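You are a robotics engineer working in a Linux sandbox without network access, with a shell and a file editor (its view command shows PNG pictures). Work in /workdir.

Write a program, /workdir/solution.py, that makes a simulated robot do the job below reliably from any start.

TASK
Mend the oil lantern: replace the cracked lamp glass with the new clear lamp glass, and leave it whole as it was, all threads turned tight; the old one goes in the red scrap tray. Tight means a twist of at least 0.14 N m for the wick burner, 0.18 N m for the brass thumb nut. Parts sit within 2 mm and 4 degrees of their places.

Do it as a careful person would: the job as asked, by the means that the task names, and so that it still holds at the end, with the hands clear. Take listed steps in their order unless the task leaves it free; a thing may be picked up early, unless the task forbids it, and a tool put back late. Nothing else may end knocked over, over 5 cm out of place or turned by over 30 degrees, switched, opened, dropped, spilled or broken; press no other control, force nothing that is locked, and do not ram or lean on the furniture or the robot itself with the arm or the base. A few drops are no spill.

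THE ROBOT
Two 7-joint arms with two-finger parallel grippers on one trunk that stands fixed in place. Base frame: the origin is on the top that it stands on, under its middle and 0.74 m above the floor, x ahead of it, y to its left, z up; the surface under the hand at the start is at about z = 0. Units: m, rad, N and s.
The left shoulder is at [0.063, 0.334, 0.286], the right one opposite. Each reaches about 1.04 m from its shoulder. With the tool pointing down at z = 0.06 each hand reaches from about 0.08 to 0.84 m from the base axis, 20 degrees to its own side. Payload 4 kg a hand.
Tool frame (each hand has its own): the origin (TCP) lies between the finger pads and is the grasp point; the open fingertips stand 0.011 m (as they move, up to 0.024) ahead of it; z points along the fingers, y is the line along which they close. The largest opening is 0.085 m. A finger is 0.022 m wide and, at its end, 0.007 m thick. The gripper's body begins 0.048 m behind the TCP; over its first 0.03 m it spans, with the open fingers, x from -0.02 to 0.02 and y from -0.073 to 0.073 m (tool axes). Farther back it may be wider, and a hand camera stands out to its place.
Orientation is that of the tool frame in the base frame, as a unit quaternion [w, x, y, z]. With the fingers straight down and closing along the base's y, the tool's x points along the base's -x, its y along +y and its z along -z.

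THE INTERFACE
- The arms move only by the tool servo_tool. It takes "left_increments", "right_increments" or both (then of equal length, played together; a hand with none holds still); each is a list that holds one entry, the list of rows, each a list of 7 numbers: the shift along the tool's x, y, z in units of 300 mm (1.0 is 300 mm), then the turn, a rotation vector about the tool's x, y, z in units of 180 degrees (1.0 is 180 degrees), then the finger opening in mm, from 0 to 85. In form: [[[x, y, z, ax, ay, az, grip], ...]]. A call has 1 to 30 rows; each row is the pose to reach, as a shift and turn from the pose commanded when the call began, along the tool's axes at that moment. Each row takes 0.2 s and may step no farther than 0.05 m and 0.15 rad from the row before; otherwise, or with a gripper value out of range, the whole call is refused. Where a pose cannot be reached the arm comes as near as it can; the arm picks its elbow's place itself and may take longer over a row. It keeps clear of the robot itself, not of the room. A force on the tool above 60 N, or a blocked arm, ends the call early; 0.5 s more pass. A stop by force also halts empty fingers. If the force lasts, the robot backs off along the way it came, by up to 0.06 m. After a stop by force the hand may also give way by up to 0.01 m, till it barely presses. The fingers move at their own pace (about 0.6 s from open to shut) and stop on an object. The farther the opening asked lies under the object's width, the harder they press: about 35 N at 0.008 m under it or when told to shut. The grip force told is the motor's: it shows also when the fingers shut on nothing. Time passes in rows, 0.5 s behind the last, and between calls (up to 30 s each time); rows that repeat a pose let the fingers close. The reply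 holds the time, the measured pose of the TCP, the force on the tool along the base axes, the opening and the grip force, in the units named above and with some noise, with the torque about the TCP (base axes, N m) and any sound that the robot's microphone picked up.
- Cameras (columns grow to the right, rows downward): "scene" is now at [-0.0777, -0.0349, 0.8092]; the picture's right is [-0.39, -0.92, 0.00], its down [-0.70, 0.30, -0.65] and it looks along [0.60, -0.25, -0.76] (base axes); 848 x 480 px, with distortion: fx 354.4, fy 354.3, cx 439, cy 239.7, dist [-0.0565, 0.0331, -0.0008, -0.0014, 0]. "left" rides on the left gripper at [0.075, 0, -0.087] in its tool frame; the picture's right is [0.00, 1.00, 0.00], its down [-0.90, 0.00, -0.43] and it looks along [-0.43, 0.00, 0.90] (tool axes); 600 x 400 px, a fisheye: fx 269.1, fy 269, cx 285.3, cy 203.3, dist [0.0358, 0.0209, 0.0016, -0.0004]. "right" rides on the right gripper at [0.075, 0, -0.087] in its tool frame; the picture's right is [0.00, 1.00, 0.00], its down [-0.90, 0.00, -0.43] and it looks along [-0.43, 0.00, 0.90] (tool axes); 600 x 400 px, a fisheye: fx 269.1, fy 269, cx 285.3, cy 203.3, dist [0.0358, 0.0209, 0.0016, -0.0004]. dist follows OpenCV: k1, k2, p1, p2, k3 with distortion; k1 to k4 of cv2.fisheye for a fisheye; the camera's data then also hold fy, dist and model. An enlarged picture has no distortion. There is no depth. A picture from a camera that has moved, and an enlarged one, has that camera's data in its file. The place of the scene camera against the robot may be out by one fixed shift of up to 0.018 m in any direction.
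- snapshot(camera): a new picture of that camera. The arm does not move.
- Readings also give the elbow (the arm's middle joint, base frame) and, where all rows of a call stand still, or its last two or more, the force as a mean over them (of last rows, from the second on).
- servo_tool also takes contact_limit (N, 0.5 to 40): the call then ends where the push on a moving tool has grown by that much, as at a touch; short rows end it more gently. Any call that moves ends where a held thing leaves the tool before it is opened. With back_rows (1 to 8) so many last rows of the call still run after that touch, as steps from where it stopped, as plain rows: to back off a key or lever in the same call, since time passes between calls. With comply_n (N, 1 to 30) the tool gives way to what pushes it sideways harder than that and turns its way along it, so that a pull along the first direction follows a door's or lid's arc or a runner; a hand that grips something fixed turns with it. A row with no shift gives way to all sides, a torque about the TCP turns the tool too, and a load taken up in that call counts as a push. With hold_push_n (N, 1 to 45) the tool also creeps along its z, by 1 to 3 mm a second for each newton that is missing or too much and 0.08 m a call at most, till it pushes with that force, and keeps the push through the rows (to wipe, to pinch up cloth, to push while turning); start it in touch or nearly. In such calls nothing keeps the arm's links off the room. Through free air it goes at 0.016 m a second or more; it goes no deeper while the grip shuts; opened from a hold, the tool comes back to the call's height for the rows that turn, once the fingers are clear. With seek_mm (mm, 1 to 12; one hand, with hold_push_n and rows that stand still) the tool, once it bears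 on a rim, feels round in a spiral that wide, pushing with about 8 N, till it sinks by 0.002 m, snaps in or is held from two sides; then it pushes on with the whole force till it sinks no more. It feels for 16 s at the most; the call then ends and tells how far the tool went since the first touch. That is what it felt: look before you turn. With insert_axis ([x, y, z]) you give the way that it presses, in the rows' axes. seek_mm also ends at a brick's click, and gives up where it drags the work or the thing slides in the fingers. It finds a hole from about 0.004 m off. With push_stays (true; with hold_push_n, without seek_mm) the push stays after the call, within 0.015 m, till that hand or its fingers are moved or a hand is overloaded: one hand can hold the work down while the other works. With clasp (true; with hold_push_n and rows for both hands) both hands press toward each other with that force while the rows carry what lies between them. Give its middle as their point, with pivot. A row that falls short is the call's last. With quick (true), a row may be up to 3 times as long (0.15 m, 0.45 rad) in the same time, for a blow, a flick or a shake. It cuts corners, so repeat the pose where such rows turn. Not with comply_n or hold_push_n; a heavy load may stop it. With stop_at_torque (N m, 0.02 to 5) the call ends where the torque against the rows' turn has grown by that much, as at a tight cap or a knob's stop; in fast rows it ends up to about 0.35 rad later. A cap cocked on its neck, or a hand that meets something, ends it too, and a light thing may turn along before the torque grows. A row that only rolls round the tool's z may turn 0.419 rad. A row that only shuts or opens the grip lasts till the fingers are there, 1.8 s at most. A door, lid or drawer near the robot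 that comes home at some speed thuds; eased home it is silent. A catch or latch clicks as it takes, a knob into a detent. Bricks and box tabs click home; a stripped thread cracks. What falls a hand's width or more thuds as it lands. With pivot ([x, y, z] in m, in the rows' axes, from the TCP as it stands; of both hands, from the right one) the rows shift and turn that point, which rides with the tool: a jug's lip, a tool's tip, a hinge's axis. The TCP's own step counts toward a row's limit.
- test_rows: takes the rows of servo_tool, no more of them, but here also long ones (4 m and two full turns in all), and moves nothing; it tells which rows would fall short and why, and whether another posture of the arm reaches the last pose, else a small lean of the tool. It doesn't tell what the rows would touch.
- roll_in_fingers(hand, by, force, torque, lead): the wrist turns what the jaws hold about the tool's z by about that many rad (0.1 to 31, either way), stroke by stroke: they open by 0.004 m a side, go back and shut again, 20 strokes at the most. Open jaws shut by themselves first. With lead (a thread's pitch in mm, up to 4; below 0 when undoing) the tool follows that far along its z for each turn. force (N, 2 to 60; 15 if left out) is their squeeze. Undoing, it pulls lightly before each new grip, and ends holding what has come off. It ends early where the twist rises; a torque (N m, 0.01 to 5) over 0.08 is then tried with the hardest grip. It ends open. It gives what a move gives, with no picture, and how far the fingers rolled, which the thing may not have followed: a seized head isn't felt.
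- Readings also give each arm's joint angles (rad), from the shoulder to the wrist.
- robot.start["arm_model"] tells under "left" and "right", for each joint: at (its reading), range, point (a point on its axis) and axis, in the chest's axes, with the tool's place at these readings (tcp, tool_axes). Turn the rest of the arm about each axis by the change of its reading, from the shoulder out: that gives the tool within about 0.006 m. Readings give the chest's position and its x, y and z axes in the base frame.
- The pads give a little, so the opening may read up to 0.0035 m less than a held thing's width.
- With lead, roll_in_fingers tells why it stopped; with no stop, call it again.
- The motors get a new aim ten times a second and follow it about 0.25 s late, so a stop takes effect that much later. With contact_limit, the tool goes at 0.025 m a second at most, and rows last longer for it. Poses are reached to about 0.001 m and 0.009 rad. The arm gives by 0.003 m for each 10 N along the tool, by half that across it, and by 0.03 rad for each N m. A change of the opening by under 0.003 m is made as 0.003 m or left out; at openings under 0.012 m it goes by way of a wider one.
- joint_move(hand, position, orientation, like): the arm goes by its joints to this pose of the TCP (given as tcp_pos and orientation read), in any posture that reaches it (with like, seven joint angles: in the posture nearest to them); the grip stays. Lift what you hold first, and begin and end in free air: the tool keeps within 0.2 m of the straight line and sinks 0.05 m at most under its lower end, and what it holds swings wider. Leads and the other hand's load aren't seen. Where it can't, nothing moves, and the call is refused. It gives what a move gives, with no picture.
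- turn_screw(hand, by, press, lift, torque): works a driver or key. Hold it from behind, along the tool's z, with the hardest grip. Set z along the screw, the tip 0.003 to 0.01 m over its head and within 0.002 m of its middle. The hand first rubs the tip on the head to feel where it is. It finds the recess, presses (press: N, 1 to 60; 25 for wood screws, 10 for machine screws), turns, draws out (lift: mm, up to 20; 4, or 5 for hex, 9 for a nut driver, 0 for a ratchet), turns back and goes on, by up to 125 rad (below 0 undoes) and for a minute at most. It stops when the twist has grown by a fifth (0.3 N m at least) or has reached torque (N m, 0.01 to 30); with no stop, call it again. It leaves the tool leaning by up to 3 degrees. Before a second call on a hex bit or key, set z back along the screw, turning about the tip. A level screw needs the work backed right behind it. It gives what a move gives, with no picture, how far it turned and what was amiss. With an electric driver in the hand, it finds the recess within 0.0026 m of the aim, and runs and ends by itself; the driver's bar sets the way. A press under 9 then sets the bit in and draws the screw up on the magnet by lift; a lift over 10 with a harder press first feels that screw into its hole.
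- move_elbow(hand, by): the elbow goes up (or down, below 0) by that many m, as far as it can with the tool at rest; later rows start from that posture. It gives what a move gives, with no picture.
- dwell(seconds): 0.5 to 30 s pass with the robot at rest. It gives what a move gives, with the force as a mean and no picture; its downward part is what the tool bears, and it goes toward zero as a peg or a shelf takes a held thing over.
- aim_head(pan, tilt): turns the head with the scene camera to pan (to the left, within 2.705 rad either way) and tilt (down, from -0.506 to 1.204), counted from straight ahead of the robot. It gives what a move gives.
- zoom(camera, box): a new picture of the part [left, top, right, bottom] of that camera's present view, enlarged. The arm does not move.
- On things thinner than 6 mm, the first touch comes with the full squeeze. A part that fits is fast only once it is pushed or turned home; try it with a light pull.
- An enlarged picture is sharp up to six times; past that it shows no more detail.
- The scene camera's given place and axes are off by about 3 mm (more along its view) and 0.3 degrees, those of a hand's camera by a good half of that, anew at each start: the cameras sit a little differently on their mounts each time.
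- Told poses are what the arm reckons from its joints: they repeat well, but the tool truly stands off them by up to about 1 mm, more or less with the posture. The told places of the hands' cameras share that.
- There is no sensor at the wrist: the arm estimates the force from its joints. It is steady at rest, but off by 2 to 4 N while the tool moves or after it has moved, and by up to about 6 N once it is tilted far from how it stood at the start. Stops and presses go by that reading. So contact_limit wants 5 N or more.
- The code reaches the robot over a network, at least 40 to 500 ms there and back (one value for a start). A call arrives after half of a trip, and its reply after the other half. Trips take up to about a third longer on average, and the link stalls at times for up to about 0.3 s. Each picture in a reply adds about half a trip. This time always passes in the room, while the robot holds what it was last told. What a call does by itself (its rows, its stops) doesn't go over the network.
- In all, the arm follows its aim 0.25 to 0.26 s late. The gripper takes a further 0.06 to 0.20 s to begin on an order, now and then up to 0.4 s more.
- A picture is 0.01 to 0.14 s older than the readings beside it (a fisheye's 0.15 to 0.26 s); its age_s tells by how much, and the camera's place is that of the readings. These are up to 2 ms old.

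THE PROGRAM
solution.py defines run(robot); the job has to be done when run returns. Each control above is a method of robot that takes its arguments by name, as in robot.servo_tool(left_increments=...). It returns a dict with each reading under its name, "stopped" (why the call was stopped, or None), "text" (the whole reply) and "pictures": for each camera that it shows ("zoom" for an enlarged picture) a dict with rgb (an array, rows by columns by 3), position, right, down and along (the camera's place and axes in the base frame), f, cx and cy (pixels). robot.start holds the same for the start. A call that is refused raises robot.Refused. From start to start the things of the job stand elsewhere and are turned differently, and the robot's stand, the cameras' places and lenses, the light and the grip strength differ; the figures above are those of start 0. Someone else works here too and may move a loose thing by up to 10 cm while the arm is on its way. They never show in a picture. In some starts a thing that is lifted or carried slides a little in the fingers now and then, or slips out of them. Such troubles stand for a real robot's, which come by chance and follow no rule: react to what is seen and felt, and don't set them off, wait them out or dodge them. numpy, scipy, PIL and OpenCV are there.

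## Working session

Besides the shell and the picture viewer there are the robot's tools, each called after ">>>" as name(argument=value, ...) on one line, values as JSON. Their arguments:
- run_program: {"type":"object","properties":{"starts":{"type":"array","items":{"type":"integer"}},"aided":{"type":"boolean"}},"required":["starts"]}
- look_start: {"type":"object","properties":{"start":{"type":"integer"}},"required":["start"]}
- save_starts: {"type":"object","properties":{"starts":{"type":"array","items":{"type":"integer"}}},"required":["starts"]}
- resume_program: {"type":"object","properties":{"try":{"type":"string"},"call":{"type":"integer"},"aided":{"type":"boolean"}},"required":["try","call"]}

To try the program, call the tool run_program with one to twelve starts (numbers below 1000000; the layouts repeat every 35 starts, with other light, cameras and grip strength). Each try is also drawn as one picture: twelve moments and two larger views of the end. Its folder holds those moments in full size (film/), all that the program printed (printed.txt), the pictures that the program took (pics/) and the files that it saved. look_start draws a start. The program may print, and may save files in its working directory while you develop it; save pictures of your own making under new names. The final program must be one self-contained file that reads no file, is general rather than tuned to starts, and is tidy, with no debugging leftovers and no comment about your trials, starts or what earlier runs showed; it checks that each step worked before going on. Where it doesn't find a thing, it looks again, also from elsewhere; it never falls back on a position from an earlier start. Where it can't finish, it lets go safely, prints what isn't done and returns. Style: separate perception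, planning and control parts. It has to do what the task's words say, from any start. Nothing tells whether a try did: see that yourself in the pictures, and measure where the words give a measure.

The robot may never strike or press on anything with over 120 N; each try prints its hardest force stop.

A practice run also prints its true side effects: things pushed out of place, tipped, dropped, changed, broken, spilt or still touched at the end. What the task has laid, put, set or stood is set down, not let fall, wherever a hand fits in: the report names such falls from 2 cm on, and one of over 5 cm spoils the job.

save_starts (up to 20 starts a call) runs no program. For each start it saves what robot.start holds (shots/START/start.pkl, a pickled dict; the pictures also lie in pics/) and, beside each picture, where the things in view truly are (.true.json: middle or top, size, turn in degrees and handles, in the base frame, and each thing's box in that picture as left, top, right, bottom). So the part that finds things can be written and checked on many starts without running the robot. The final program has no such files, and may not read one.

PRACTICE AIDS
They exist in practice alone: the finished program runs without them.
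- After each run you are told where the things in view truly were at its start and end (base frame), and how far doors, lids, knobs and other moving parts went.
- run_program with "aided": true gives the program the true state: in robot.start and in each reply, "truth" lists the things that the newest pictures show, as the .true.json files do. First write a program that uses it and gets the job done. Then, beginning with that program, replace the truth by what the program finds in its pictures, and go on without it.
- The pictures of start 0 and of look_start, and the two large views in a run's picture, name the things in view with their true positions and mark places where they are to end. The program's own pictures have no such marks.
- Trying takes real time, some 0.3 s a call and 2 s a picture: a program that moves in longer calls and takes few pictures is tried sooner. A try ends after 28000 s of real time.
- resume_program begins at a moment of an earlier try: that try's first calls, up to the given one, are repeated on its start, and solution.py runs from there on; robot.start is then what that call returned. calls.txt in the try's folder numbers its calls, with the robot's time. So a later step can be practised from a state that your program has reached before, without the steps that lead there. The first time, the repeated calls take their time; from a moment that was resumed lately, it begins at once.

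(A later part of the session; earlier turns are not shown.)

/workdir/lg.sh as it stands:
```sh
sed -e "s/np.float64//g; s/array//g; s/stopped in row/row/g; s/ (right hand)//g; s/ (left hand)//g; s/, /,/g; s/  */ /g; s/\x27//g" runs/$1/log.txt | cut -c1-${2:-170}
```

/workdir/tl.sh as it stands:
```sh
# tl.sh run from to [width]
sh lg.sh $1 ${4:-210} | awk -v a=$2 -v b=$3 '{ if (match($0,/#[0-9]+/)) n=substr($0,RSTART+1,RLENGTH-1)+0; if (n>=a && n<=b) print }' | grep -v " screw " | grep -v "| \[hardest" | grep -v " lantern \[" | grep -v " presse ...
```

>>> run_program(starts=[26,27,28,29,30,31,32,33,34,35,36,37], aided=true)

```text
start 26: the program ran to its end; ended at 847 s after 470 calls; force stops 0; side effects: none; picture: runs/017_start26/film.png
truly, at the start (base frame, m): clear lamp glass middle [0.459, -0.143, 0.045], turned -11.0 degrees; lantern hood middle [0.559, -0.262, 0.149], turned 135.0 degrees; brass thumb nut middle [0.593, -0.296, 0.147], turned 135.0 degrees; brass thumb nut middle [0.524, -0.227, 0.147], turned 135.0 degrees; cracked lamp glass middle [0.559, -0.262, 0.081], turned 135.0 degrees; red scrap tray top [0.707, -0.382, 0.004], turned 135.0 degrees; lantern leaflet middle [0.478, -0.485, 0.133], turned 136.0 degrees; lantern tank middle [0.559, -0.262, 0.071], turned 135.0 degrees; notched end panel middle [0.258, 0.039, 0.092], turned 135.0 degrees; notched end panel middle [0.216, -0.004, 0.092], turned 135.0 degrees; red scrap tray middle [0.707, -0.382, 0.015], turned 135.0 degrees; clear wide panel middle [0.173, -0.046, 0.092], turned 135.0 degrees
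truly, at the end (base frame, m): clear lamp glass middle [0.559, -0.264, 0.081], turned -74.0 degrees; lantern hood middle [0.558, -0.264, 0.149], turned 135.0 degrees; wick burner middle [0.558, -0.263, 0.052], turned 135.0 degrees; brass thumb nut middle [0.593, -0.298, 0.147], turned 125.0 degrees; brass thumb nut middle [0.524, -0.229, 0.147], turned -71.0 degrees; cracked lamp glass middle [0.704, -0.384, 0.049], turned -135.0 degrees; red scrap tray top [0.707, -0.382, 0.004], turned 135.0 degrees; lantern leaflet middle [0.478, -0.485, 0.133], turned 136.0 degrees; lantern tank middle [0.558, -0.263, 0.071], turned 135.0 degrees; red scrap tray middle [0.707, -0.382, 0.015], turned 135.0 degrees; notched end panel middle [0.258, 0.039, 0.092], turned 135.0 degrees
#108 Trouble: test drop
#470 Done: the lantern is mended, and the cracked glass is in the scrap tray.
wall 1783

start 27: the program ran to its end; ended at 1484 s after 815 calls; force stops 0; side effects: none; picture: runs/017_start27/film.png
truly, at the start (base frame, m): clear lamp glass middle [0.435, -0.131, 0.045], turned 98.0 degrees; lantern hood middle [0.559, -0.262, 0.149], turned 135.0 degrees; brass thumb nut middle [0.593, -0.296, 0.147], turned 135.0 degrees; brass thumb nut middle [0.524, -0.227, 0.147], turned 135.0 degrees; cracked lamp glass middle [0.559, -0.262, 0.081], turned 135.0 degrees; red scrap tray top [0.707, -0.382, 0.004], turned 135.0 degrees; lantern leaflet middle [0.379, -0.38, 0.133], turned 141.0 degrees; notched end panel middle [0.258, 0.039, 0.092], turned 135.0 degrees; notched end panel middle [0.216, -0.003, 0.092], turned 135.0 degrees; lantern tank middle [0.559, -0.262, 0.071], turned 135.0 degrees; clear wide panel middle [0.173, -0.046, 0.092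], turned 135.0 degrees
truly, at the end (base frame, m): clear lamp glass middle [0.557, -0.262, 0.081], turned -42.0 degrees; lantern hood middle [0.558, -0.263, 0.149], turned 135.0 degrees; wick burner middle [0.557, -0.263, 0.052], turned 136.0 degrees; brass thumb nut middle [0.592, -0.297, 0.147], turned 57.0 degrees; brass thumb nut middle [0.522, -0.229, 0.147], turned -177.0 degrees; cracked lamp glass middle [0.707, -0.382, 0.049], turned -135.0 degrees; red scrap tray top [0.707, -0.382, 0.004], turned 135.0 degrees; lantern leaflet middle [0.379, -0.38, 0.133], turned 141.0 degrees; lantern tank middle [0.557, -0.263, 0.071], turned 136.0 degrees; red scrap tray middle [0.707, -0.382, 0.015], turned 135.0 degrees; notched end panel middle [0.258, 0.039, 0.092], turned 135.0 degrees
#193 Trouble: test drop
#318 Trouble: test drop
#418 Trouble: the right arm was stopped: stopped in row 3 (right hand): the held thing left the
#489 Trouble: the thumb nut is not where it was
#815 Done: the lantern is mended, and the cracked glass is in the scrap tray.
wall 2639

start 28: the program ran to its end; ended at 1211 s after 828 calls; force stops 0; side effects: none; picture: runs/017_start28/film.png
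truly, at the start (base frame, m): clear lamp glass middle [0.467, -0.022, 0.045], turned 70.0 degrees; lantern hood middle [0.559, -0.262, 0.149], turned 135.0 degrees; brass thumb nut middle [0.593, -0.296, 0.147], turned 135.0 degrees; brass thumb nut middle [0.524, -0.227, 0.147], turned 135.0 degrees; cracked lamp glass middle [0.559, -0.262, 0.081], turned 135.0 degrees; red scrap tray top [0.707, -0.382, 0.004], turned 135.0 degrees; lantern leaflet middle [0.419, -0.437, 0.133], turned 127.0 degrees; lantern tank middle [0.559, -0.262, 0.071], turned 135.0 degrees; red scrap tray middle [0.707, -0.382, 0.015], turned 135.0 degrees; notched end panel middle [0.258, 0.039, 0.092], turned 135.0 degrees; notched end panel middle [0.216, -0.003, 0.092], turned 135.0 degrees; clear wide panel middle [0.173, -0.046, 0.092], turned 135.0 degrees
truly, at the end (base frame, m): clear lamp glass middle [0.556, -0.261, 0.081], turned 3.0 degrees; lantern hood middle [0.557, -0.261, 0.149], turned 132.0 degrees; wick burner middle [0.557, -0.261, 0.052], turned 133.0 degrees; brass thumb nut middle [0.59, -0.297, 0.147], turned -51.0 degrees; brass thumb nut middle [0.523, -0.225, 0.147], turned 164.0 degrees; cracked lamp glass middle [0.706, -0.38, 0.049], turned -135.0 degrees; red scrap tray top [0.707, -0.382, 0.004], turned 135.0 degrees; lantern leaflet middle [0.417, -0.44, 0.133], turned 128.0 degrees; lantern tank middle [0.557, -0.261, 0.071], turned 133.0 degrees; red scrap tray middle [0.707, -0.382, 0.015], turned 135.0 degrees; notched end panel middle [0.258, 0.039, 0.092], turned 135.0 degrees
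#127 Trouble: test drop
#221 Trouble: the fingers met something
#239 Trouble: the right arm was stopped: stopped in row 4 (right hand): the held thing left the
#281 Trouble: test drop
#301 Trouble: the fingers met something
#323 Trouble: test drop
#365 Trouble: the right arm was stopped: stopped in row 4 (right hand): the held thing left the
#440 Trouble: the right arm was stopped: stopped in row 8 (right hand): the held thing left the
#828 Done: the lantern is mended, and the cracked glass is in the scrap tray.
wall 2248

start 29: the program ran to its end; ended at 1751 s after 1247 calls; force stops 0; side effects: none; picture: runs/017_start29/film.png
truly, at the start (base frame, m): clear lamp glass middle [0.506, -0.202, 0.045], turned -3.0 degrees; lantern hood middle [0.594, -0.297, 0.149], turned 135.0 degrees; brass thumb nut middle [0.629, -0.332, 0.147], turned 135.0 degrees; brass thumb nut middle [0.559, -0.262, 0.147], turned 135.0 degrees; cracked lamp glass middle [0.594, -0.297, 0.081], turned 135.0 degrees; red scrap tray top [0.743, -0.417, 0.004], turned 135.0 degrees; lantern leaflet middle [0.488, -0.541, 0.133], turned 152.0 degrees; notched end panel middle [0.293, 0.004, 0.092], turned 135.0 degrees; notched end panel middle [0.251, -0.039, 0.092], turned 135.0 degrees; clear wide panel middle [0.209, -0.081, 0.092], turned 135.0 degrees; grooved post middle [0.162, 0.067, 0.104], turned 135.0 degrees; clear wide panel middle [0.166, -0.124, 0.092], turned 135.0 degrees
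truly, at the end (base frame, m): clear lamp glass middle [0.595, -0.304, 0.081], turned -105.0 degrees; lantern hood middle [0.596, -0.304, 0.149], turned 138.0 degrees; wick burner middle [0.596, -0.303, 0.052], turned 138.0 degrees; brass thumb nut middle [0.632, -0.336, 0.147], turned 110.0 degrees; brass thumb nut middle [0.559, -0.27, 0.147], turned 167.0 degrees; cracked lamp glass middle [0.742, -0.414, 0.049], turned -135.0 degrees; red scrap tray top [0.743, -0.417, 0.004], turned 135.0 degrees; lantern tank middle [0.596, -0.303, 0.071], turned 138.0 degrees; lantern leaflet middle [0.488, -0.541, 0.133], turned 152.0 degrees; red scrap tray middle [0.743, -0.417, 0.015], turned 135.0 degrees; notched end panel middle [0.293, 0.004, 0.092], turned 135.0 degrees
#65 Trouble: test drop
#179 Trouble: test drop
#259 Trouble: test drop
#431 Trouble: the thumb nut is not where it was
#457 Trouble: the right arm was stopped: stopped in row 5 (right hand): the held thing left the
#1049 Trouble: the right arm was stopped: stopped in row 3 (right hand): the held thing left the
#1247 Done: the lantern is mended, and the cracked glass is in the scrap tray.
wall 2915

start 30: the program ran to its end; ended at 1093 s after 624 calls; force stops 0; side effects: none; picture: runs/017_start30/film.png
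truly, at the start (base frame, m): clear lamp glass middle [0.515, -0.148, 0.045], turned 75.0 degrees; lantern hood middle [0.594, -0.297, 0.149], turned 135.0 degrees; brass thumb nut middle [0.629, -0.332, 0.147], turned 135.0 degrees; brass thumb nut middle [0.559, -0.262, 0.147], turned 135.0 degrees; cracked lamp glass middle [0.594, -0.297, 0.081], turned 135.0 degrees; red scrap tray top [0.742, -0.417, 0.004], turned 135.0 degrees; lantern leaflet middle [0.375, -0.455, 0.133], turned 120.0 degrees; notched end panel middle [0.293, 0.004, 0.092], turned 135.0 degrees; notched end panel middle [0.251, -0.039, 0.092], turned 135.0 degrees; clear wide panel middle [0.209, -0.081, 0.092], turned 135.0 degrees; grooved post middle [0.162, 0.067, 0.104], turned 135.0 degrees; clear wide panel middle [0.166, -0.124, 0.092], turned 135.0 degrees; grooved post middle [0.117, 0.022, 0.104], turned 135.0 degrees
truly, at the end (base frame, m): clear lamp glass middle [0.595, -0.299, 0.081], turned 6.0 degrees; lantern hood middle [0.595, -0.298, 0.149], turned 134.0 degrees; wick burner middle [0.594, -0.298, 0.052], turned 134.0 degrees; brass thumb nut middle [0.628, -0.333, 0.147], turned 10.0 degrees; brass thumb nut middle [0.56, -0.262, 0.147], turned -163.0 degrees; cracked lamp glass middle [0.74, -0.417, 0.049], turned -135.0 degrees; red scrap tray top [0.742, -0.417, 0.004], turned 135.0 degrees; lantern tank middle [0.594, -0.298, 0.071], turned 134.0 degrees; lantern leaflet middle [0.375, -0.455, 0.133], turned 120.0 degrees; red scrap tray middle [0.742, -0.417, 0.015], turned 135.0 degrees; notched end panel middle [0.293, 0.004, 0.092], turned 135.0 degrees
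#63 Trouble: test drop
#184 Trouble: test drop
#332 Trouble: test drop
#624 Done: the lantern is mended, and the cracked glass is in the scrap tray.
wall 2248

start 31: the program ran to its end; ended at 986 s after 536 calls; force stops 0; side effects: ln glass old was dropped, not set down; picture: runs/017_start31/film.png
truly, at the start (base frame, m): clear lamp glass middle [0.552, -0.181, 0.045], turned -39.0 degrees; lantern hood middle [0.594, -0.297, 0.149], turned 135.0 degrees; brass thumb nut middle [0.629, -0.332, 0.147], turned 135.0 degrees; brass thumb nut middle [0.559, -0.262, 0.147], turned 135.0 degrees; cracked lamp glass middle [0.594, -0.297, 0.081], turned 135.0 degrees; red scrap tray top [0.743, -0.417, 0.004], turned 135.0 degrees; lantern leaflet middle [0.433, -0.447, 0.133], turned 128.0 degrees; notched end panel middle [0.293, 0.004, 0.092], turned 135.0 degrees; notched end panel middle [0.251, -0.039, 0.092], turned 135.0 degrees; clear wide panel middle [0.209, -0.081, 0.092], turned 135.0 degrees; clear wide panel middle [0.166, -0.124, 0.092], turned 135.0 degrees; grooved post middle [0.162, 0.067, 0.104], turned 135.0 degrees; lantern tank middle [0.594, -0.297, 0.071], turned 135.0 degrees
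truly, at the end (base frame, m): clear lamp glass middle [0.593, -0.298, 0.081], turned -82.0 degrees; lantern hood middle [0.594, -0.298, 0.149], turned 133.0 degrees; wick burner middle [0.594, -0.298, 0.052], turned 133.0 degrees; brass thumb nut middle [0.627, -0.334, 0.147], turned 82.0 degrees; brass thumb nut middle [0.56, -0.262, 0.147], turned -11.0 degrees; cracked lamp glass middle [0.757, -0.417, 0.029], turned -167.0 degrees; red scrap tray top [0.743, -0.418, 0.004], turned 135.0 degrees; lantern leaflet middle [0.433, -0.447, 0.133], turned 128.0 degrees; lantern tank middle [0.594, -0.298, 0.071], turned 133.0 degrees; red scrap tray middle [0.743, -0.418, 0.015], turned 135.0 degrees; notched end panel middle [0.293, 0.004, 0.092], turned 135.0 degrees
#34 Trouble: test drop
#157 Trouble: test drop
#202 Trouble: test drop
#536 Done: the lantern is mended, and the cracked glass is in the scrap tray.
wall 1984

start 32: the program ran to its end; ended at 858 s after 498 calls; force stops 0; side effects: none; picture: runs/017_start32/film.png
truly, at the start (base frame, m): clear lamp glass middle [0.289, -0.146, 0.045], turned 64.0 degrees; lantern hood middle [0.559, -0.262, 0.149], turned 135.0 degrees; brass thumb nut middle [0.593, -0.296, 0.147], turned 135.0 degrees; brass thumb nut middle [0.524, -0.227, 0.147], turned 135.0 degrees; cracked lamp glass middle [0.559, -0.262, 0.081], turned 135.0 degrees; red scrap tray top [0.707, -0.382, 0.004], turned 135.0 degrees; lantern leaflet middle [0.359, -0.495, 0.133], turned 140.0 degrees; notched end panel middle [0.258, 0.039, 0.092], turned 135.0 degrees; notched end panel middle [0.216, -0.003, 0.092], turned 135.0 degrees; clear wide panel middle [0.173, -0.046, 0.092], turned 135.0 degrees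; grooved post middle [0.127, 0.103, 0.104], turned 135.0 degrees; clear wide panel middle [0.131, -0.088, 0.092], turned 135.0 degrees
truly, at the end (base frame, m): clear lamp glass middle [0.557, -0.261, 0.081], turned 18.0 degrees; lantern hood middle [0.558, -0.261, 0.149], turned 134.0 degrees; wick burner middle [0.557, -0.262, 0.052], turned 134.0 degrees; brass thumb nut middle [0.591, -0.297, 0.147], turned 113.0 degrees; brass thumb nut middle [0.524, -0.226, 0.147], turned 142.0 degrees; cracked lamp glass middle [0.706, -0.382, 0.049], turned -135.0 degrees; red scrap tray top [0.707, -0.382, 0.004], turned 135.0 degrees; lantern tank middle [0.557, -0.262, 0.071], turned 134.0 degrees; lantern leaflet middle [0.359, -0.495, 0.133], turned 140.0 degrees; red scrap tray middle [0.707, -0.382, 0.015], turned 135.0 degrees; notched end panel middle [0.258, 0.039, 0.092], turned 135.0 degrees
#312 Trouble: test drop
#498 Done: the lantern is mended, and the cracked glass is in the scrap tray.
wall 1901

start 33: the program ran to its end; ended at 1136 s after 696 calls; force stops 0; side effects: none; picture: runs/017_start33/film.png
truly, at the start (base frame, m): clear lamp glass middle [0.465, -0.155, 0.045], turned -103.0 degrees; lantern hood middle [0.559, -0.262, 0.149], turned 135.0 degrees; brass thumb nut middle [0.593, -0.296, 0.147], turned 135.0 degrees; brass thumb nut middle [0.524, -0.227, 0.147], turned 135.0 degrees; cracked lamp glass middle [0.559, -0.262, 0.081], turned 135.0 degrees; red scrap tray top [0.707, -0.382, 0.004], turned 135.0 degrees; lantern leaflet middle [0.379, -0.485, 0.133], turned 125.0 degrees; notched end panel middle [0.258, 0.039, 0.092], turned 135.0 degrees; notched end panel middle [0.216, -0.003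, 0.092], turned 135.0 degrees; clear wide panel middle [0.173, -0.046, 0.092], turned 135.0 degrees; lantern tank middle [0.559, -0.262, 0.071], turned 135.0 degrees; grooved post middle [0.127, 0.103, 0.104], turned 135.0 degrees; clear wide panel middle [0.131, -0.088, 0.092], turned 135.0 degrees
truly, at the end (base frame, m): clear lamp glass middle [0.557, -0.262, 0.081], turned 125.0 degrees; lantern hood middle [0.558, -0.262, 0.149], turned 134.0 degrees; wick burner middle [0.558, -0.262, 0.052], turned 134.0 degrees; brass thumb nut middle [0.592, -0.298, 0.147], turned 1.0 degrees; brass thumb nut middle [0.524, -0.227, 0.147], turned -126.0 degrees; cracked lamp glass middle [0.705, -0.381, 0.049], turned -135.0 degrees; red scrap tray top [0.707, -0.382, 0.004], turned 135.0 degrees; lantern tank middle [0.558, -0.262, 0.071], turned 134.0 degrees; lantern leaflet middle [0.379, -0.485, 0.133], turned 125.0 degrees; red scrap tray middle [0.707, -0.382, 0.015], turned 135.0 degrees; notched end panel middle [0.258, 0.039, 0.092], turned 135.0 degrees
#61 Trouble: test drop
#234 Trouble: test drop
#298 Trouble: the right arm was stopped: stopped in row 4 (right hand): the held thing left the
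#428 Trouble: test drop
#696 Done: the lantern is mended, and the cracked glass is in the scrap tray.
wall 2238

start 34: the program ran to its end; ended at 199 s after 220 calls; force stops 0; side effects: none; picture: runs/017_start34/film.png
truly, at the start (base frame, m): clear lamp glass middle [0.538, -0.122, 0.045], turned 177.0 degrees; lantern hood middle [0.559, -0.262, 0.149], turned 135.0 degrees; brass thumb nut middle [0.593, -0.296, 0.147], turned 135.0 degrees; brass thumb nut middle [0.524, -0.227, 0.147], turned 135.0 degrees; cracked lamp glass middle [0.559, -0.262, 0.081], turned 135.0 degrees; red scrap tray top [0.707, -0.382, 0.004], turned 135.0 degrees; lantern leaflet middle [0.448, -0.485, 0.133], turned 126.0 degrees; notched end panel middle [0.258, 0.039, 0.092], turned 135.0 degrees; notched end panel middle [0.216, -0.003, 0.092], turned 135.0 degrees; clear wide panel middle [0.173, -0.046, 0.092], turned 135.0 degrees; clear wide panel middle [0.131, -0.088, 0.092], turned 135.0 degrees; lantern tank middle [0.559, -0.262, 0.071], turned 135.0 degrees
truly, at the end (base frame, m): clear lamp glass middle [0.198, -0.289, 0.026], turned -103.0 degrees; lantern hood middle [0.559, -0.262, 0.149], turned 135.0 degrees; brass thumb nut middle [0.593, -0.296, 0.147], turned 135.0 degrees; brass thumb nut middle [0.524, -0.227, 0.147], turned 135.0 degrees; cracked lamp glass middle [0.559, -0.262, 0.081], turned 135.0 degrees; red scrap tray top [0.707, -0.382, 0.004], turned 135.0 degrees; lantern tank middle [0.559, -0.262, 0.071], turned 135.0 degrees; notched end panel middle [0.258, 0.039, 0.092], turned 135.0 degrees; notched end panel middle [0.216, -0.003, 0.092], turned 135.0 degrees; clear wide panel middle [0.173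, -0.046, 0.092], turned 135.0 degrees
#36 Trouble: test drop
#56 Trouble: there is no room to grip the clear glass
#71 Trouble: the fingers met something
#91 Trouble: the right arm was stopped: stopped in row 5 (right hand): the held thing left the
#100 Trouble: there is no room to look at the clear glass
#107 Trouble: there is no room to look at the clear glass
#115 Trouble: there is no room to look at the clear glass
#123 Trouble: there is no room to look at the clear glass
#131 Trouble: there is no room to look at the clear glass
#139 Trouble: there is no room to look at the clear glass
#147 Trouble: there is no room to look at the clear glass
#155 Trouble: there is no room to look at the clear glass
#163 Trouble: there is no room to look at the clear glass
#171 Trouble: there is no room to look at the clear glass
#179 Trouble: there is no room to look at the clear glass
#187 Trouble: there is no room to look at the clear glass
#195 Trouble: there is no room to look at the clear glass
#203 Trouble: there is no room to look at the clear glass
#211 Trouble: there is no room to look at the clear glass
#219 Trouble: there is no room to look at the clear glass
#220 Not done: the cracked glass is not in the scrap tray; the clear glass is not fitted; the w
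wall 202

start 35: the program ran to its end; ended at 1144 s after 837 calls; force stops 0; side effects: none; picture: runs/017_start35/film.png
truly, at the start (base frame, m): clear lamp glass middle [0.542, -0.116, 0.045], turned 154.0 degrees; lantern hood middle [0.559, -0.262, 0.149], turned 135.0 degrees; brass thumb nut middle [0.593, -0.296, 0.147], turned 135.0 degrees; brass thumb nut middle [0.524, -0.227, 0.147], turned 135.0 degrees; cracked lamp glass middle [0.559, -0.262, 0.081], turned 135.0 degrees; red scrap tray top [0.707, -0.382, 0.004], turned 135.0 degrees; lantern leaflet middle [0.371, -0.468, 0.133], turned 145.0 degrees; notched end panel middle [0.258, 0.039, 0.092], turned 135.0 degrees; lantern tank middle [0.559, -0.262, 0.071], turned 135.0 degrees; notched end panel middle [0.216, -0.003, 0.092], turned 135.0 degrees
truly, at the end (base frame, m): clear lamp glass middle [0.511, -0.211, 0.081], turned 54.0 degrees; lantern hood middle [0.271, -0.172, 0.029], turned 112.0 degrees; wick burner middle [0.558, -0.262, 0.052], turned 135.0 degrees; brass thumb nut middle [0.43, -0.164, 0.018], turned -82.0 degrees; brass thumb nut middle [0.375, -0.123, 0.018], turned -127.0 degrees; cracked lamp glass middle [0.706, -0.381, 0.049], turned -135.0 degrees; red scrap tray top [0.707, -0.382, 0.004], turned 135.0 degrees; lantern tank middle [0.558, -0.262, 0.071], turned 135.0 degrees; red scrap tray middle [0.707, -0.382, 0.015], turned 135.0 degrees; notched end panel middle [0.258, 0.039, 0.092], turned 135.0 degrees
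#155 Trouble: test drop
#251 Trouble: test drop
#255 Trouble: the clear glass is not on the lantern
#288 Trouble: the clear glass was not found
#324 Trouble: the clear glass was not found
#361 Trouble: the clear glass was not found
#394 Trouble: the clear glass was not found
#429 Trouble: the clear glass was not found
#463 Trouble: the clear glass was not found
#497 Trouble: the clear glass was not found
#531 Trouble: the clear glass was not found
#565 Trouble: the clear glass was not found
#598 Trouble: the clear glass was not found
#633 Trouble: the clear glass was not found
#666 Trouble: the clear glass was not found
#698 Trouble: the clear glass was not found
#733 Trouble: the clear glass was not found
#770 Trouble: the clear glass was not found
#803 Trouble: the clear glass was not found
#836 Trouble: the clear glass was not found
#837 Not done: the clear glass is not fitted; the hood is not fitted; the thumb nuts are not bo
wall 1585

start 36: the program ran to its end; ended at 952 s after 572 calls; force stops 0; side effects: ln glass old was dropped, not set down; picture: runs/017_start36/film.png
truly, at the start (base frame, m): clear lamp glass middle [0.46, -0.139, 0.045], turned 23.0 degrees; lantern hood middle [0.559, -0.262, 0.149], turned 135.0 degrees; brass thumb nut middle [0.593, -0.296, 0.147], turned 135.0 degrees; brass thumb nut middle [0.524, -0.227, 0.147], turned 135.0 degrees; cracked lamp glass middle [0.559, -0.262, 0.081], turned 135.0 degrees; red scrap tray top [0.707, -0.382, 0.004], turned 135.0 degrees; lantern leaflet middle [0.403, -0.427, 0.133], turned 129.0 degrees; notched end panel middle [0.258, 0.039, 0.092], turned 135.0 degrees; notched end panel middle [0.216, -0.003, 0.092], turned 135.0 degrees; lantern tank middle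 [0.559, -0.262, 0.071], turned 135.0 degrees; clear wide panel middle [0.173, -0.046, 0.092], turned 135.0 degrees; red scrap tray middle [0.707, -0.382, 0.015], turned 135.0 degrees; grooved post middle [0.127, 0.103, 0.104], turned 135.0 degrees; clear wide panel middle [0.131, -0.088, 0.092], turned 135.0 degrees
truly, at the end (base frame, m): clear lamp glass middle [0.556, -0.261, 0.081], turned -48.0 degrees; lantern hood middle [0.555, -0.261, 0.149], turned -48.0 degrees; wick burner middle [0.555, -0.261, 0.052], turned 132.0 degrees; brass thumb nut middle [0.588, -0.297, 0.147], turned 154.0 degrees; brass thumb nut middle [0.522, -0.224, 0.147], turned 156.0 degrees; cracked lamp glass middle [0.7, -0.375, 0.049], turned -128.0 degrees; red scrap tray top [0.707, -0.382, 0.004], turned 135.0 degrees; lantern leaflet middle [0.403, -0.427, 0.133], turned 129.0 degrees; lantern tank middle [0.555, -0.261, 0.071], turned 132.0 degrees; red scrap tray middle [0.707, -0.382, 0.015], turned 135.0 degrees; notched end panel middle [0.258, 0.039, 0.092], turned 135.0 degrees
#133 Trouble: test drop
#177 Trouble: test drop
#250 Trouble: test drop
#572 Done: the lantern is mended, and the cracked glass is in the scrap tray.
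wall 2037

start 37: the program ran to its end; ended at 1232 s after 792 calls; force stops 0; side effects: none; picture: runs/017_start37/film.png
truly, at the start (base frame, m): clear lamp glass middle [0.493, -0.099, 0.045], turned -176.0 degrees; lantern hood middle [0.559, -0.262, 0.149], turned 135.0 degrees; brass thumb nut middle [0.593, -0.296, 0.147], turned 135.0 degrees; brass thumb nut middle [0.524, -0.227, 0.147], turned 135.0 degrees; cracked lamp glass middle [0.559, -0.262, 0.081], turned 135.0 degrees; red scrap tray top [0.707, -0.382, 0.004], turned 135.0 degrees; lantern leaflet middle [0.455, -0.485, 0.133], turned 119.0 degrees; lantern tank middle [0.559, -0.262, 0.071], turned 135.0 degrees; notched end panel middle [0.258, 0.039, 0.092], turned 135.0 degrees; notched end panel middle [0.216, -0.004, 0.092], turned 135.0 degrees; red scrap tray middle [0.707, -0.382, 0.015], turned 135.0 degrees; clear wide panel middle [0.173, -0.046, 0.092], turned 135.0 degrees
truly, at the end (base frame, m): clear lamp glass middle [0.556, -0.26, 0.081], turned 162.0 degrees; lantern hood middle [0.556, -0.26, 0.149], turned 132.0 degrees; wick burner middle [0.556, -0.259, 0.052], turned 132.0 degrees; brass thumb nut middle [0.589, -0.296, 0.147], turned 121.0 degrees; brass thumb nut middle [0.524, -0.223, 0.147], turned -50.0 degrees; cracked lamp glass middle [0.704, -0.381, 0.049], turned -135.0 degrees; red scrap tray top [0.707, -0.382, 0.004], turned 135.0 degrees; lantern tank middle [0.556, -0.259, 0.071], turned 132.0 degrees; lantern leaflet middle [0.455, -0.485, 0.133], turned 119.0 degrees; red scrap tray middle [0.707, -0.382, 0.015], turned 135.0 degrees; notched end panel middle [0.258, 0.039, 0.092], turned 135.0 degrees
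#110 Trouble: test drop
#246 Trouble: the clear glass is not in the fingers
#267 Trouble: test drop
#349 Trouble: test drop
#651 Trouble: the thumb nuts did not get tight evenly
#792 Done: the lantern is mended, and the cracked glass is in the scrap tray.
wall 2662
```

```bash
cd /workdir && sh tl.sh 017_start34 20 108 200; echo; sh tl.sh 017_start35 235 292 200
```

```text
 #22 t40 examine clear glass [ 538 -122] t0 m0.99 s1.00 true t0 err 0.4
 #32 t51 inhand clear glass [ 0.6 -0.1 36.9] sw 0.2 y176 F 18.5 true [ 1 -0.4 36.5] 0 176.0
 #35 t55 right z282.4 | [heard: thud]
 #36 t56 DROP clear glass carry [ 409.9 -185 282.3]
Trouble: test drop
 #41 t60 examine clear glass [ 255 -321] t90 m0.79 s0.45 true t90 err 2.3
 #42 t60 examine clear glass [ 255 -321] t90 m0.79 s0.45 true t90 err 2.3
 #43 t60 examine clear glass [ 255 -321] t90 m0.79 s0.45 true t90 err 2.3
 #44 t60 examine clear glass [ 255 -321] t90 m0.78 s0.45 true t90 err 2.3
 #48 t63 examine clear glass [ 255 -322] t90 m0.99 s0.53 true t90 err 3.0
 #48 t63 survey clear glass [ 255 -322] t90/90 err 3.0
 #48 t63 truth new [ 257 -320 26] t90 y130; hood [ 559 -262 149] t0 y135; nut [ 593 -296 147] t0 y135; nut [ 524 -227 147] t0 y135; cracked
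#48 t63 == pick up clear glass
 #53 t68 examine clear glass [ 257 -320] t90 m1.00 s1.00 true t90 err 0.5
 #54 t70 right z149.7 | [right hand out of reach,approached as far as the arm can: row 1]
 #55 t70 right z149.7 | [right hand would fall short: row 2 (row 2: joint 4 at its end (1 is at the shoulder); short by 0.032 m and 0.0 rad; no clear posture reaches the last pose from here; it does w
 #56 t70 right z149.7 | [right hand would fall short: row 9 (row 9: joint 4,7 at its end (1 is at the shoulder); short by 0.024 m and 0.0 rad; no clear posture reaches the last pose from here; it does
Trouble: there is no room to grip the clear glass
 #61 t77 survey clear glass [ 252 -313] t90/90 err 8.6
 #61 t77 truth new [ 257 -320 26] t90 y130; hood [ 559 -262 149] t0 y135; nut [ 593 -296 147] t0 y135; nut [ 524 -227 147] t0 y135; cracked
#61 t77 == pick up clear glass
 #66 t82 examine clear glass [ 257 -320] t90 m0.99 s1.00 true t90 err 0.5
 #67 t83 right z149.8 | [right hand out of reach,approached as far as the arm can: row 1]
 #71 t87 right z63.7 contact
Trouble: the fingers met something
 #77 t98 survey clear glass [ 256 -320] t90/90 err 0.7
 #77 t98 truth new [ 257 -320 26] t90 y130; hood [ 559 -262 149] t0 y135; nut [ 593 -296 147] t0 y135; nut [ 524 -227 147] t0 y135; cracked
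#77 t98 == pick up clear glass
 #82 t103 examine clear glass [ 257 -320] t90 m1.00 s1.00 true t90 err 0.2
 #83 t104 right z150.0 | [right hand out of reach,approached as far as the arm can: row 1]
 #87 t110 grasp [220.5 0 ] el 0.438 [-0.7 1.2 -1.5 2.5 1.4 1.2 -1.1]
 #89 t112 inhand clear glass [-34.4 0 6.9] sw -90.0 y65 F 19.8 true [-34.5 -0.9 6.3] 90 130.0
#89 t112 == set aside clear glass
 #91 t114 right z217.9 row 5: the held thing left the tool
Trouble: the right arm was stopped: row 5: the held thing left the tool
 #100 t120 examine clear glass [ 196 -292] t90 m1.00 s0.86 true t90 err 3.2
 #100 t120 survey clear glass [ 196 -292] t90/90 err 3.2
 #100 t120 truth new [ 198 -289 26] t90 y-103; hood [ 559 -262 149] t0 y135; nut [ 593 -296 147] t0 y135; nut [ 524 -227 147] t0 y135; crac
#100 t120 == pick up clear glass
Trouble: there is no room to look at the clear glass
 #107 t126 survey clear glass [ 197 -290] t90/90 err 1.2
 #107 t126 truth new [ 198 -289 26] t90 y-103; hood [ 559 -262 149] t0 y135; nut [ 593 -296 147] t0 y135; nut [ 524 -227 147] t0 y135; crac
#107 t126 == pick up clear glass
Trouble: there is no room to look at the clear glass

 #241 t507 examine clear glass [ 389 -236] t0 m1.00 s1.00 true t0 err 0.7
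 #248 t517 inhand clear glass [-0.1 -0.2 36.5] sw 0.1 y152 F 16.9 true [-0 -0.2 37.1] 0 153.0
 #251 t524 DROP clear glass carry [ 533.3 -237.5 246 ]
Trouble: test drop
 #255 t533 truth new [ 511 -211 81] t0 y54; hood [ 271 -172 29] t0 y112; nut [ 430 -164 18] t0 y-82; nut [ 375 -123 18] t0 y-127; cracked l
Trouble: the clear glass is not on the lantern
 #261 t541 examine clear glass [ 499 -210] t0 m0.43 s0.76 true t0 err 12.5
 #262 t541 examine clear glass [ 501 -208] t0 m0.49 s0.77 true t0 err 10.9
 #263 t541 examine clear glass [ 590 -625] t0 m0.00 s0.00 true t0 err 421.5
 #267 t546 examine clear glass [ 40 310] t0 m0.50 s0.65 true t0 err 702.3
 #268 t546 examine clear glass [ 506 -222] t0 m0.54 s0.59 true t0 err 11.7
 #269 t546 examine clear glass [ 161 -106] t90 m0.23 s0.99 true t0 err 365.3
 #270 t546 examine clear glass [ 162 -106] t90 m0.21 s1.00 true t0 err 364.5
 #271 t546 examine clear glass [114 301] t0 m0.25 s0.89 true t0 err 647.9
 #275 t553 examine clear glass [ 485 -205] t0 m0.58 s0.75 true t0 err 26.9
 #276 t553 examine clear glass [ 485 -205] t0 m0.56 s0.75 true t0 err 26.9
 #277 t553 examine clear glass [ 485 -205] t0 m0.56 s0.75 true t0 err 26.8
 #278 t553 examine clear glass [ 255 -245] t0 m0.00 s0.00 true t0 err 258.2
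 #285 t566 examine clear glass [ 489 -206] t0 m0.45 s0.78 true t0 err 22.6
 #286 t566 examine clear glass [ 490 -205] t0 m0.39 s0.78 true t0 err 22.2
 #287 t566 examine clear glass [ 489 -206] t0 m0.51 s0.78 true t0 err 22.4
 #288 t566 examine clear glass [ 489 -206] t0 m0.49 s0.78 true t0 err 22.4
 #288 t566 truth new [ 511 -211 81] t0 y54; hood [ 271 -172 29] t0 y112; nut [ 430 -164 18] t0 y-82; nut [ 375 -123 18] t0 y-127; cracked l
Trouble: the clear glass was not found
```

```bash
cd /workdir && sh tl.sh 017_start28 195 470 190 | grep -v "survey"
```

```text
 #201 t392 right z68.0 row 1: the torque grew by the amount asked
 #205 t395 twist 0.31 [(99,0.03),(96,-0.17),(94,0.21),(91,0.21),(88,0.14),(87,-0.1)]
#207 t398 == put on clear glass
 #217 t411 examine clear glass [451 -56] t0 m1.00 s0.80 true t0 err 32.1
 #221 t415 right z103.4 contact
Trouble: the fingers met something
 #227 t424 examine clear glass [435 -91] t0 m0.98 s1.00 true t0 err 0.9
 #227 t424 truth new [435 -90 45] t0 y70; hood [ 276 -140 29] t0 y113; nut [ 430 -159 18] t0 y-83; nut [ 369 -125 18] t0 y-126; c
#227 t424 == put on clear glass
 #232 t428 examine clear glass [435 -90] t0 m1.00 s0.91 true t0 err 0.1
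 #239 t436 right z112.1 row 4: the held thing left the tool
Trouble: the right arm was stopped: row 4: the held thing left the tool
 #245 t444 examine clear glass [433 -89] t0 m0.99 s1.00 true t0 err 0.7
 #245 t444 truth new [433 -88 45] t0 y73; hood [ 276 -140 29] t0 y113; nut [ 430 -159 18] t0 y-83; nut [ 369 -125 18] t0 y-126; c
#245 t444 == put on clear glass
 #250 t448 examine clear glass [433 -88] t0 m1.00 s0.91 true t0 err 0.5
 #256 t454 inhand clear glass [-0.2 0 36.8] sw -0.1 y136 F 18.3 true [-0.4 -0.4 36.7] 0 73.0
 #261 t460 inhand clear glass [-0.2 0 36.8] sw -0.1 y68 F 18.8 true [-0.6 -0.1 36.4] 0 6.0
 #264 t465 right z117.7 contact
#266 t468 == put on hood
 #272 t473 examine hood [ 276 -139] t0 m0.99 s1.00 true t0 err 0.6
 #278 t479 inhand hood [-0.8 -0 13.4] sw 0.1 y113 F 39.0 true [-1.2 -0.1 13.6] 0 113.0
 #280 t482 right z227.3 | [heard: thud]
 #281 t484 DROP hood carry [ 405.3 -213.5 227.3]
Trouble: test drop
 #286 t487 examine hood [ 451 -203] t0 m0.98 s0.93 true t0 err 1.0
 #286 t487 truth new [ 558 -262 81] t0 y6; hood [ 452 -203 29] t0 y134; nut [ 430 -159 18] t0 y-83; nut [ 369 -125 18] t0 y-126; 
#286 t487 == put on hood
 #294 t489 examine scrap tray [ 706 -381] t0 m0.68 s0.74 true t0 err 1.2
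 #295 t489 examine scrap tray [ 707 -381] t0 m0.65 s0.77 true t0 err 1.1
 #296 t489 examine scrap tray [ 706 -381] t0 m0.68 s0.76 true t0 err 1.3
 #298 t492 examine hood [ 452 -202] t0 m0.99 s0.87 true t0 err 1.0
 #301 t496 right z49.9 contact
Trouble: the fingers met something
 #308 t507 examine nut [ 422 -143] t77 m0.95 s0.98 true t77 err 1.4
 #308 t507 truth new [ 558 -262 81] t0 y6; hood [ 452 -203 29] t0 y134; nut [ 423 -142 11] t77 y-105; nut [ 369 -125 18] t0 y-126.0
#308 t507 == pick up nut
 #313 t513 examine nut [ 423 -142] t77 m0.99 s1.00 true t77 err 0.5
 #314 t515 right z96.0 | [right hand out of reach,approached as far as the arm can: row 1]
 #318 t519 grasp [117 -0.1] el 0.614 [ 0.5 0.7 -0.1 2 0.1 0.5 -1.7]
 #320 t520 inhand nut [11.3 0.1 17.6] sw 76.5 y117 F 38.7 true [11 0.2 16 ] 77 76.0
#320 t520 == set aside nut
 #323 t523 DROP nut rise [ 417.6 -131.6 118.7]
Trouble: test drop
 #329 t533 examine nut [ 421 -145] t77 m0.91 s0.93 true t77 err 1.1
 #329 t533 truth new [ 558 -262 81] t0 y6; hood [ 452 -203 29] t0 y135; nut [ 421 -144 11] t77 y-127; nut [ 369 -125 18] t0 y-126.0
#329 t533 == pick up nut
 #334 t539 examine nut [ 422 -145] t77 m0.96 s0.94 true t77 err 1.0
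 #335 t540 right z96.5 | [right hand out of reach,approached as far as the arm can: row 1]
 #339 t544 grasp [125.2 -0.1] el 0.6158 [ 0.5 0.7 -0.1 2 0.1 0.5 -1.5]
 #341 t546 inhand nut [10.9 -0.1 18.1] sw 76.5 y125 F 38.6 true [10.4 -0.4 16.3] 77 53.0
#341 t546 == set aside nut
 #347 t551 inhand nut [10.9 -0.1 18.1] sw 76.5 y90 F 38.1 true [10.5 0.2 16.4] 77 18.0
 #349 t555 right z27.7 contact
 #349 t555 release [474.7 -99.1 27.7] [90.3 -0.1] el 0.591 [ 0.5 0.8 0 1.8 -0.1 0.6 -2 ]
#351 t557 == pick up nut
 #357 t566 examine nut [ 475 -110] t77 m1.00 s1.00 true t77 err 0.8
 #358 t568 right z95.4 | [right hand out of reach,approached as far as the arm can: row 1]
 #364 t575 grasp [270.2 39.9] el 0.48 [0.9 1.1 0.1 1.2 0.4 1.3 0.6]
 #365 t576 right z58.3 row 4: the held thing left the tool
Trouble: the right arm was stopped: row 4: the held thing left the tool
 #372 t588 examine nut [ 465 -111] t77 m0.92 s1.00 true t77 err 0.9
 #372 t588 truth new [ 558 -262 81] t0 y6; hood [ 452 -203 29] t0 y135; nut [ 466 -111 11] t77 y-169; nut [ 369 -125 18] t0 y-126.0
#372 t588 == pick up nut
 #377 t592 examine nut [ 465 -111] t77 m1.00 s1.00 true t77 err 0.5
 #378 t594 right z95.9 | [right hand out of reach,approached as far as the arm can: row 1]
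 #384 t601 grasp [278.1 40 ] el 0.4961 [1 1 0.2 1.4 0.4 1.2 0.7]
 #386 t602 inhand nut [-2.6 0.1 25 ] sw -36.6 y98 F 38.9 true [-2.3 0.2 24.9] 77 11.0
#386 t602 == set aside nut
 #392 t610 inhand nut [-2.6 0.1 25 ] sw -36.6 y0 F 38.9 true [-2.5 0.1 25.5] 1 101.0
 #394 t614 right z39.5 contact
 #394 t614 release [ 487.6 -119.9 39.5] [180 -36.5] el 0.5811 [ 1.1 0.8 0.5 2.3 -0.2 -0.3 -0.6]
#396 t616 == put on hood
 #403 t622 examine hood [ 452 -203] t0 m0.98 s1.00 true t0 err 0.4
 #409 t628 inhand hood [-0.2 -0 14 ] sw -0.3 y135 F 38.6 true [-0.2 -0.1 14 ] 0 135.0
 #414 t633 inhand hood [-0.2 -0 14 ] sw -0.3 y135 F 38.6 true [-1.2 0.2 14.5] 0 136.0
 #418 t639 right z162.8 contact
#420 t641 == put on nut
 #430 t649 examine nut [ 501 -119] t0 m1.00 s1.00 true t0 err 0.8
 #437 t655 inhand nut [ 0.6 0 15.9] sw 0.1 y175 F 38.9 true [ 0.1 -0.7 15.8] 0 101.0
 #440 t659 right z230.6 row 8: the held thing left the tool | [heard: thud]
Trouble: the right arm was stopped: row 8: the held thing left the tool
 #445 t662 examine nut [ 379 -217] t180 m0.96 s1.00 true t180 err 0.8
 #445 t662 truth new [ 558 -262 81] t0 y6; hood [ 559 -262 149] t0 y136; nut [ 380 -217 18] t180 y95; nut [ 369 -125 18] t0 y-126.0
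#445 t662 == pick up nut
 #450 t667 examine nut [ 380 -216] t180 m0.98 s1.00 true t180 err 0.7
 #451 t668 right z95.9 | [right hand out of reach,approached as far as the arm can: row 1]
 #455 t672 grasp [202.4 0.2] el 0.6409 [ 0.4 0.6 0 2.2 -0 0.4 0.1]
 #457 t673 inhand nut [-0.2 -0 20.9] sw -179.8 y174 F 25.1 true [-0.8 -0.2 21.5] 180 92.0
#457 t673 == set aside nut
 #463 t680 inhand nut [-0.2 -0 20.9] sw -179.8 y174 F 25.1 true [ 0.1 0.2 20.7] 180 92.0
 #465 t684 right z38.9 contact
 #465 t684 release [ 475 -125.2 38.9] [202.4 0.2] el 0.6019 [ 0.5 0.7 0 1.8 -0 0.6 -0 ]
#467 t686 == pick up nut
```

```bash
cd /workdir && for f in runs/01[2-7]*/log.txt; do grep -n -B3 -E "held thing left the tool \||held thing left.*\| \[|Trouble: the .* is not in the fingers" $f | grep -E "==|left the tool|not in the fing|inhand|grasp" | grep -v "Trouble: the right arm" | sed -e "s/^[0-9]*[-:]//; s/stopped in //; s/; the commanded.*one//; s/(right hand)//; s/true.*//" | cut -c1-100 | sed "s|^|$(echo $f | cut -d/ -f2) |"; done | cut -c1-130
```

```text
015_start17 #214 t408 == put on hood
015_start17   #226 t420 inhand hood [-0.4  0.  14.4] sw 0.1 F 38.6 
015_start17   #227 t422 right z208.3 row 4 : the held thing left the tool | []
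015_start8 #128 t339 == take off cracked glass
015_start8 #136 t352 == scrap cracked glass
015_start8   #138 t354 right z244.7 row 4 : the held thing left the tool | []
016_start12 #145 t332 == take off hood
016_start12 Trouble: the hood is not in the fingers
016_start14 #358 t675 == put on thumb nut
016_start14   #369 t686 inhand thumb nut [ 0.2  0.  16.1] sw -0.3 y148 F 34.9 
016_start14   #370 t688 right z205.5 row 5 : the held thing left the tool | []
016_start18 #190 t442 == take off cracked glass
016_start18 Trouble: the cracked glass is not in the fingers
016_start18 #210 t482 == take off cracked glass
016_start18 Trouble: the cracked glass is not in the fingers
016_start18 #228 t518 == take off cracked glass
016_start18 Trouble: the cracked glass is not in the fingers
016_start18 #246 t556 == take off cracked glass
016_start18 Trouble: the cracked glass is not in the fingers
016_start18 #262 t587 == tighten burner lantern
016_start18   #276 t609 right z48.5 row 3 : the held thing left the tool | []
016_start18 Trouble: the thumb nut is not in the fingers
016_start18   #437 t879 left z202.4 row 2 : the held thing left the tool | ['heard: thud, thud']
016_start21 #150 t334 == tighten burner lantern
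016_start21 Trouble: the thumb nut is not in the fingers
016_start21 #308 t586 == put on thumb nut
016_start21   #319 t600 right z28.0 row 1 : the held thing left the tool | []
016_start21 Trouble: the thumb nut is not in the fingers
016_start21   #403 t733 right z179.3 row 12 : the held thing left the tool | ['the right forearm leant on someth
016_start21 Trouble: the thumb nut is not in the fingers
016_start22 #166 t371 == put on clear glass
016_start22 Trouble: the clear glass is not in the fingers
016_start24 Trouble: the thumb nut is not in the fingers
017_start27   #415 t767 inhand thumb nut [-2.7  0.1 25.2] sw -36.7 y90 F 35.0 
017_start27 #415 t767 == set aside thumb nut
017_start27   #418 t770 right z127.5 row 3 : the held thing left the tool | []
017_start28 #227 t424 == put on clear glass
017_start28   #239 t436 right z112.1 row 4 : the held thing left the tool | []
017_start28   #364 t575 grasp [270.2  39.9] el 0.48 [0.9 1.1 0.1 1.2 0.4 1.3 0.6]
017_start28   #365 t576 right z58.3 row 4 : the held thing left the tool | []
017_start28   #437 t655 inhand thumb nut [ 0.6  0.  15.9] sw 0.1 y175 F 38.9 
017_start28   #440 t659 right z230.6 row 8 : the held thing left the tool | ['heard: thud']
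017_start29   #453 t809 grasp [181.3  39.9] el 0.5281 [ 0.4  1.   0.3  1.7 -0.4  1.3  0.1]
017_start29   #455 t810 inhand thumb nut [-3.4  0.1 24.9] sw -36.7 y1 F 41.9 
017_start29 #455 t810 == set aside thumb nut
017_start29   #457 t813 right z202.2 row 5 : the held thing left the tool | ['heard: thud']
017_start29   #1042 t1415 grasp [202.4  -0.2] el 0.6131 [ 0.4  0.7  0.2  2.  -0.3  0.5  0.4]
017_start29   #1044 t1416 inhand thumb nut [11.2 -0.  16.1] sw 76.4 y22 F 41.5 
017_start29 #1044 t1416 == set aside thumb nut
017_start29   #1049 t1422 right z125.6 row 3 : the held thing left the tool | ['heard: thud']
017_start33 #287 t521 == put on clear glass
017_start33   #298 t532 right z112.4 row 4 : the held thing left the tool | []
017_start34   #87 t110 grasp [220.5   0. ] el 0.438 [-0.7  1.2 -1.5  2.5  1.4  1.2 -1.1]
017_start34   #89 t112 inhand clear glass [-34.4   0.    6.9] sw -90.0 y65 F 19.8 
017_start34 #89 t112 == set aside clear glass
017_start34   #91 t114 right z217.9 row 5 : the held thing left the tool | []
017_start37 #232 t454 == put on clear glass
017_start37 Trouble: the clear glass is not in the fingers
```

```bash
cd /workdir && sh tl.sh 017_start37 235 268 190 | grep -v survey; echo ...; sh tl.sh 017_start37 540 792 150 | grep -v -E "survey|examine|inhand" | tail -52
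```

```text
 #242 t467 examine clear glass [ 493 -100] t0 m1.00 s1.00 true t0 err 0.8
Trouble: the clear glass is not in the fingers
 #252 t481 examine clear glass [ 472 -148] t0 m0.98 s1.00 true t0 err 0.8
 #252 t481 truth new [ 472 -147 45] t0 y-176; hood [376 -69 29] t0 y112; nut [ 416 -174 18] t0 y-101; nut [ 357 -189 18] t0 y99; 
#252 t481 == put on clear glass
 #257 t485 examine clear glass [ 473 -147] t0 m1.00 s0.84 true t0 err 0.8
 #264 t492 inhand clear glass [-0.4 0.1 37.1] sw -0.1 y154 F 20.0 true [-1 0.7 37.3] 0 4.0
 #266 t495 right z246.4 | [heard: thud]
 #267 t496 DROP clear glass carry [ 489.8 -171.5 246.1]
Trouble: test drop
...
 #546 t926 right z163.7 row 3: the torque grew by the amount asked
 #550 t929 twist 0.35 [(256,0.1),(246,-0.18),(244,0.43),(241,0.42),(237,0.28),(237,0.07)]
 #557 t937 right z164.1 row 3: the torque grew by the amount asked
 #561 t941 twist 0.30 [(255,0.03),(243,-0.14),(241,0.45),(238,0.2),(235,0.35),(234,0.05)]
 #567 t948 right z163.4 row 3: the torque grew by the amount asked
 #571 t951 twist 0.22 [(255,-0.07),(245,-0.07),(243,0.23),(240,0.3),(237,0.16),(236,0.01)]
 #577 t959 right z163.1 row 4: the torque grew by the amount asked
 #581 t962 twist 0.31 [(255,-0.01),(238,-0.11),(237,0.5),(234,0.37),(230,0.3),(230,0.06)]
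 #587 t970 right z163.3 row 3: the torque grew by the amount asked
 #591 t973 twist 0.33 [(256,-0.03),(248,-0.1),(246,0.45),(243,0.36),(240,0.34),(239,0.03)]
 #598 t982 right z163.6 row 3: the torque grew by the amount asked
 #602 t985 twist 0.23 [(255,-0.07),(237,-0.09),(236,0.29),(232,0.35),(229,0.17),(229,0.06)]
 #609 t993 right z163.5 row 3: the torque grew by the amount asked
 #613 t996 twist 0.38 [(255,0.04),(246,-0.14),(244,0.44),(240,0.37),(237,0.31),(237,-0.01)]
 #619 t1004 right z163.3 row 3: the torque grew by the amount asked
 #623 t1007 twist 0.25 [(255,0.16),(239,-0.13),(238,0.4),(235,0.33),(231,0.35),(231,0.1)]
 #629 t1014 right z163.2 row 3: the torque grew by the amount asked
 #633 t1018 twist 0.43 [(255,0.04),(248,-0.06),(245,0.46),(242,0.57),(239,0.34),(239,0.03)]
 #639 t1025 right z163.7 row 3: the torque grew by the amount asked
 #643 t1028 twist 0.35 [(255,0.12),(240,-0.07),(238,0.49),(235,0.27),(232,0.46),(231,0.11)]
 #647 t1034 right z188.6 contact
 #647 t1034 top nut lift -0.30 counted 0.40
 #651 t1039 right z188.5 contact
 #651 t1039 top nut lift -0.50 counted 0.40
Trouble: the nuts did not get tight evenly
 #660 t1050 truth new [ 556 -260 81] t0 y162; hood [ 556 -260 149] t0 y131; nut [ 589 -296 147] t0 y118; 
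#660 t1050 == run down nut
 #676 t1067 right z188.5 contact
 #676 t1067 top nut lift -0.50 counted -0.50
 #690 t1093 right z189.2 contact
 #690 t1093 top nut lift 0.20 counted 0.45
#690 t1093 == run down nut
 #696 t1100 right z188.7 contact
 #696 t1100 top nut lift -0.20 counted -0.30
 #711 t1124 right z189.1 contact
 #711 t1124 top nut lift 0.20 counted 0.45
#711 t1124 == tighten nuts lantern
 #724 t1139 twist 0.08 [(255,0.09),(135,0.09),(132,0.05),(129,0.15),(126,0.08),(126,0.0)]
 #734 t1155 twist 0.05 [(255,0.16),(135,0.12),(132,-0.03),(129,-0.09),(126,0.02),(126,-0.08)]
 #744 t1171 twist 0.13 [(255,0.06),(135,0.08),(132,0.07),(129,0.14),(126,0.16),(126,0.01)]
 #750 t1184 right z163.0 row 10: the torque grew by the amount asked; the commanded pose is now the measured on
 #754 t1187 twist 0.33 [(255,0.06),(176,-0.05),(174,0.33),(170,0.32),(168,0.27),(167,-0.01)]
 #760 t1196 right z163.4 row 3: the torque grew by the amount asked
 #764 t1200 twist 0.40 [(255,0.23),(236,-0.3),(233,0.42),(231,0.25),(228,0.48),(227,0.02)]
 #770 t1207 right z162.9 row 3: the torque grew by the amount asked
 #774 t1210 twist 0.41 [(256,0.18),(248,-0.15),(246,0.38),(244,0.46),(241,0.42),(240,0.01)]
 #778 t1216 right z188.7 contact
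 #778 t1216 top nut lift -0.20 counted 0.20
 #782 t1221 right z188.7 contact
 #782 t1221 top nut lift -0.30 counted 0.20
#782 t1221 == check lantern
Done: the lantern is mended,and the cracked glass is in the scrap tray.
```

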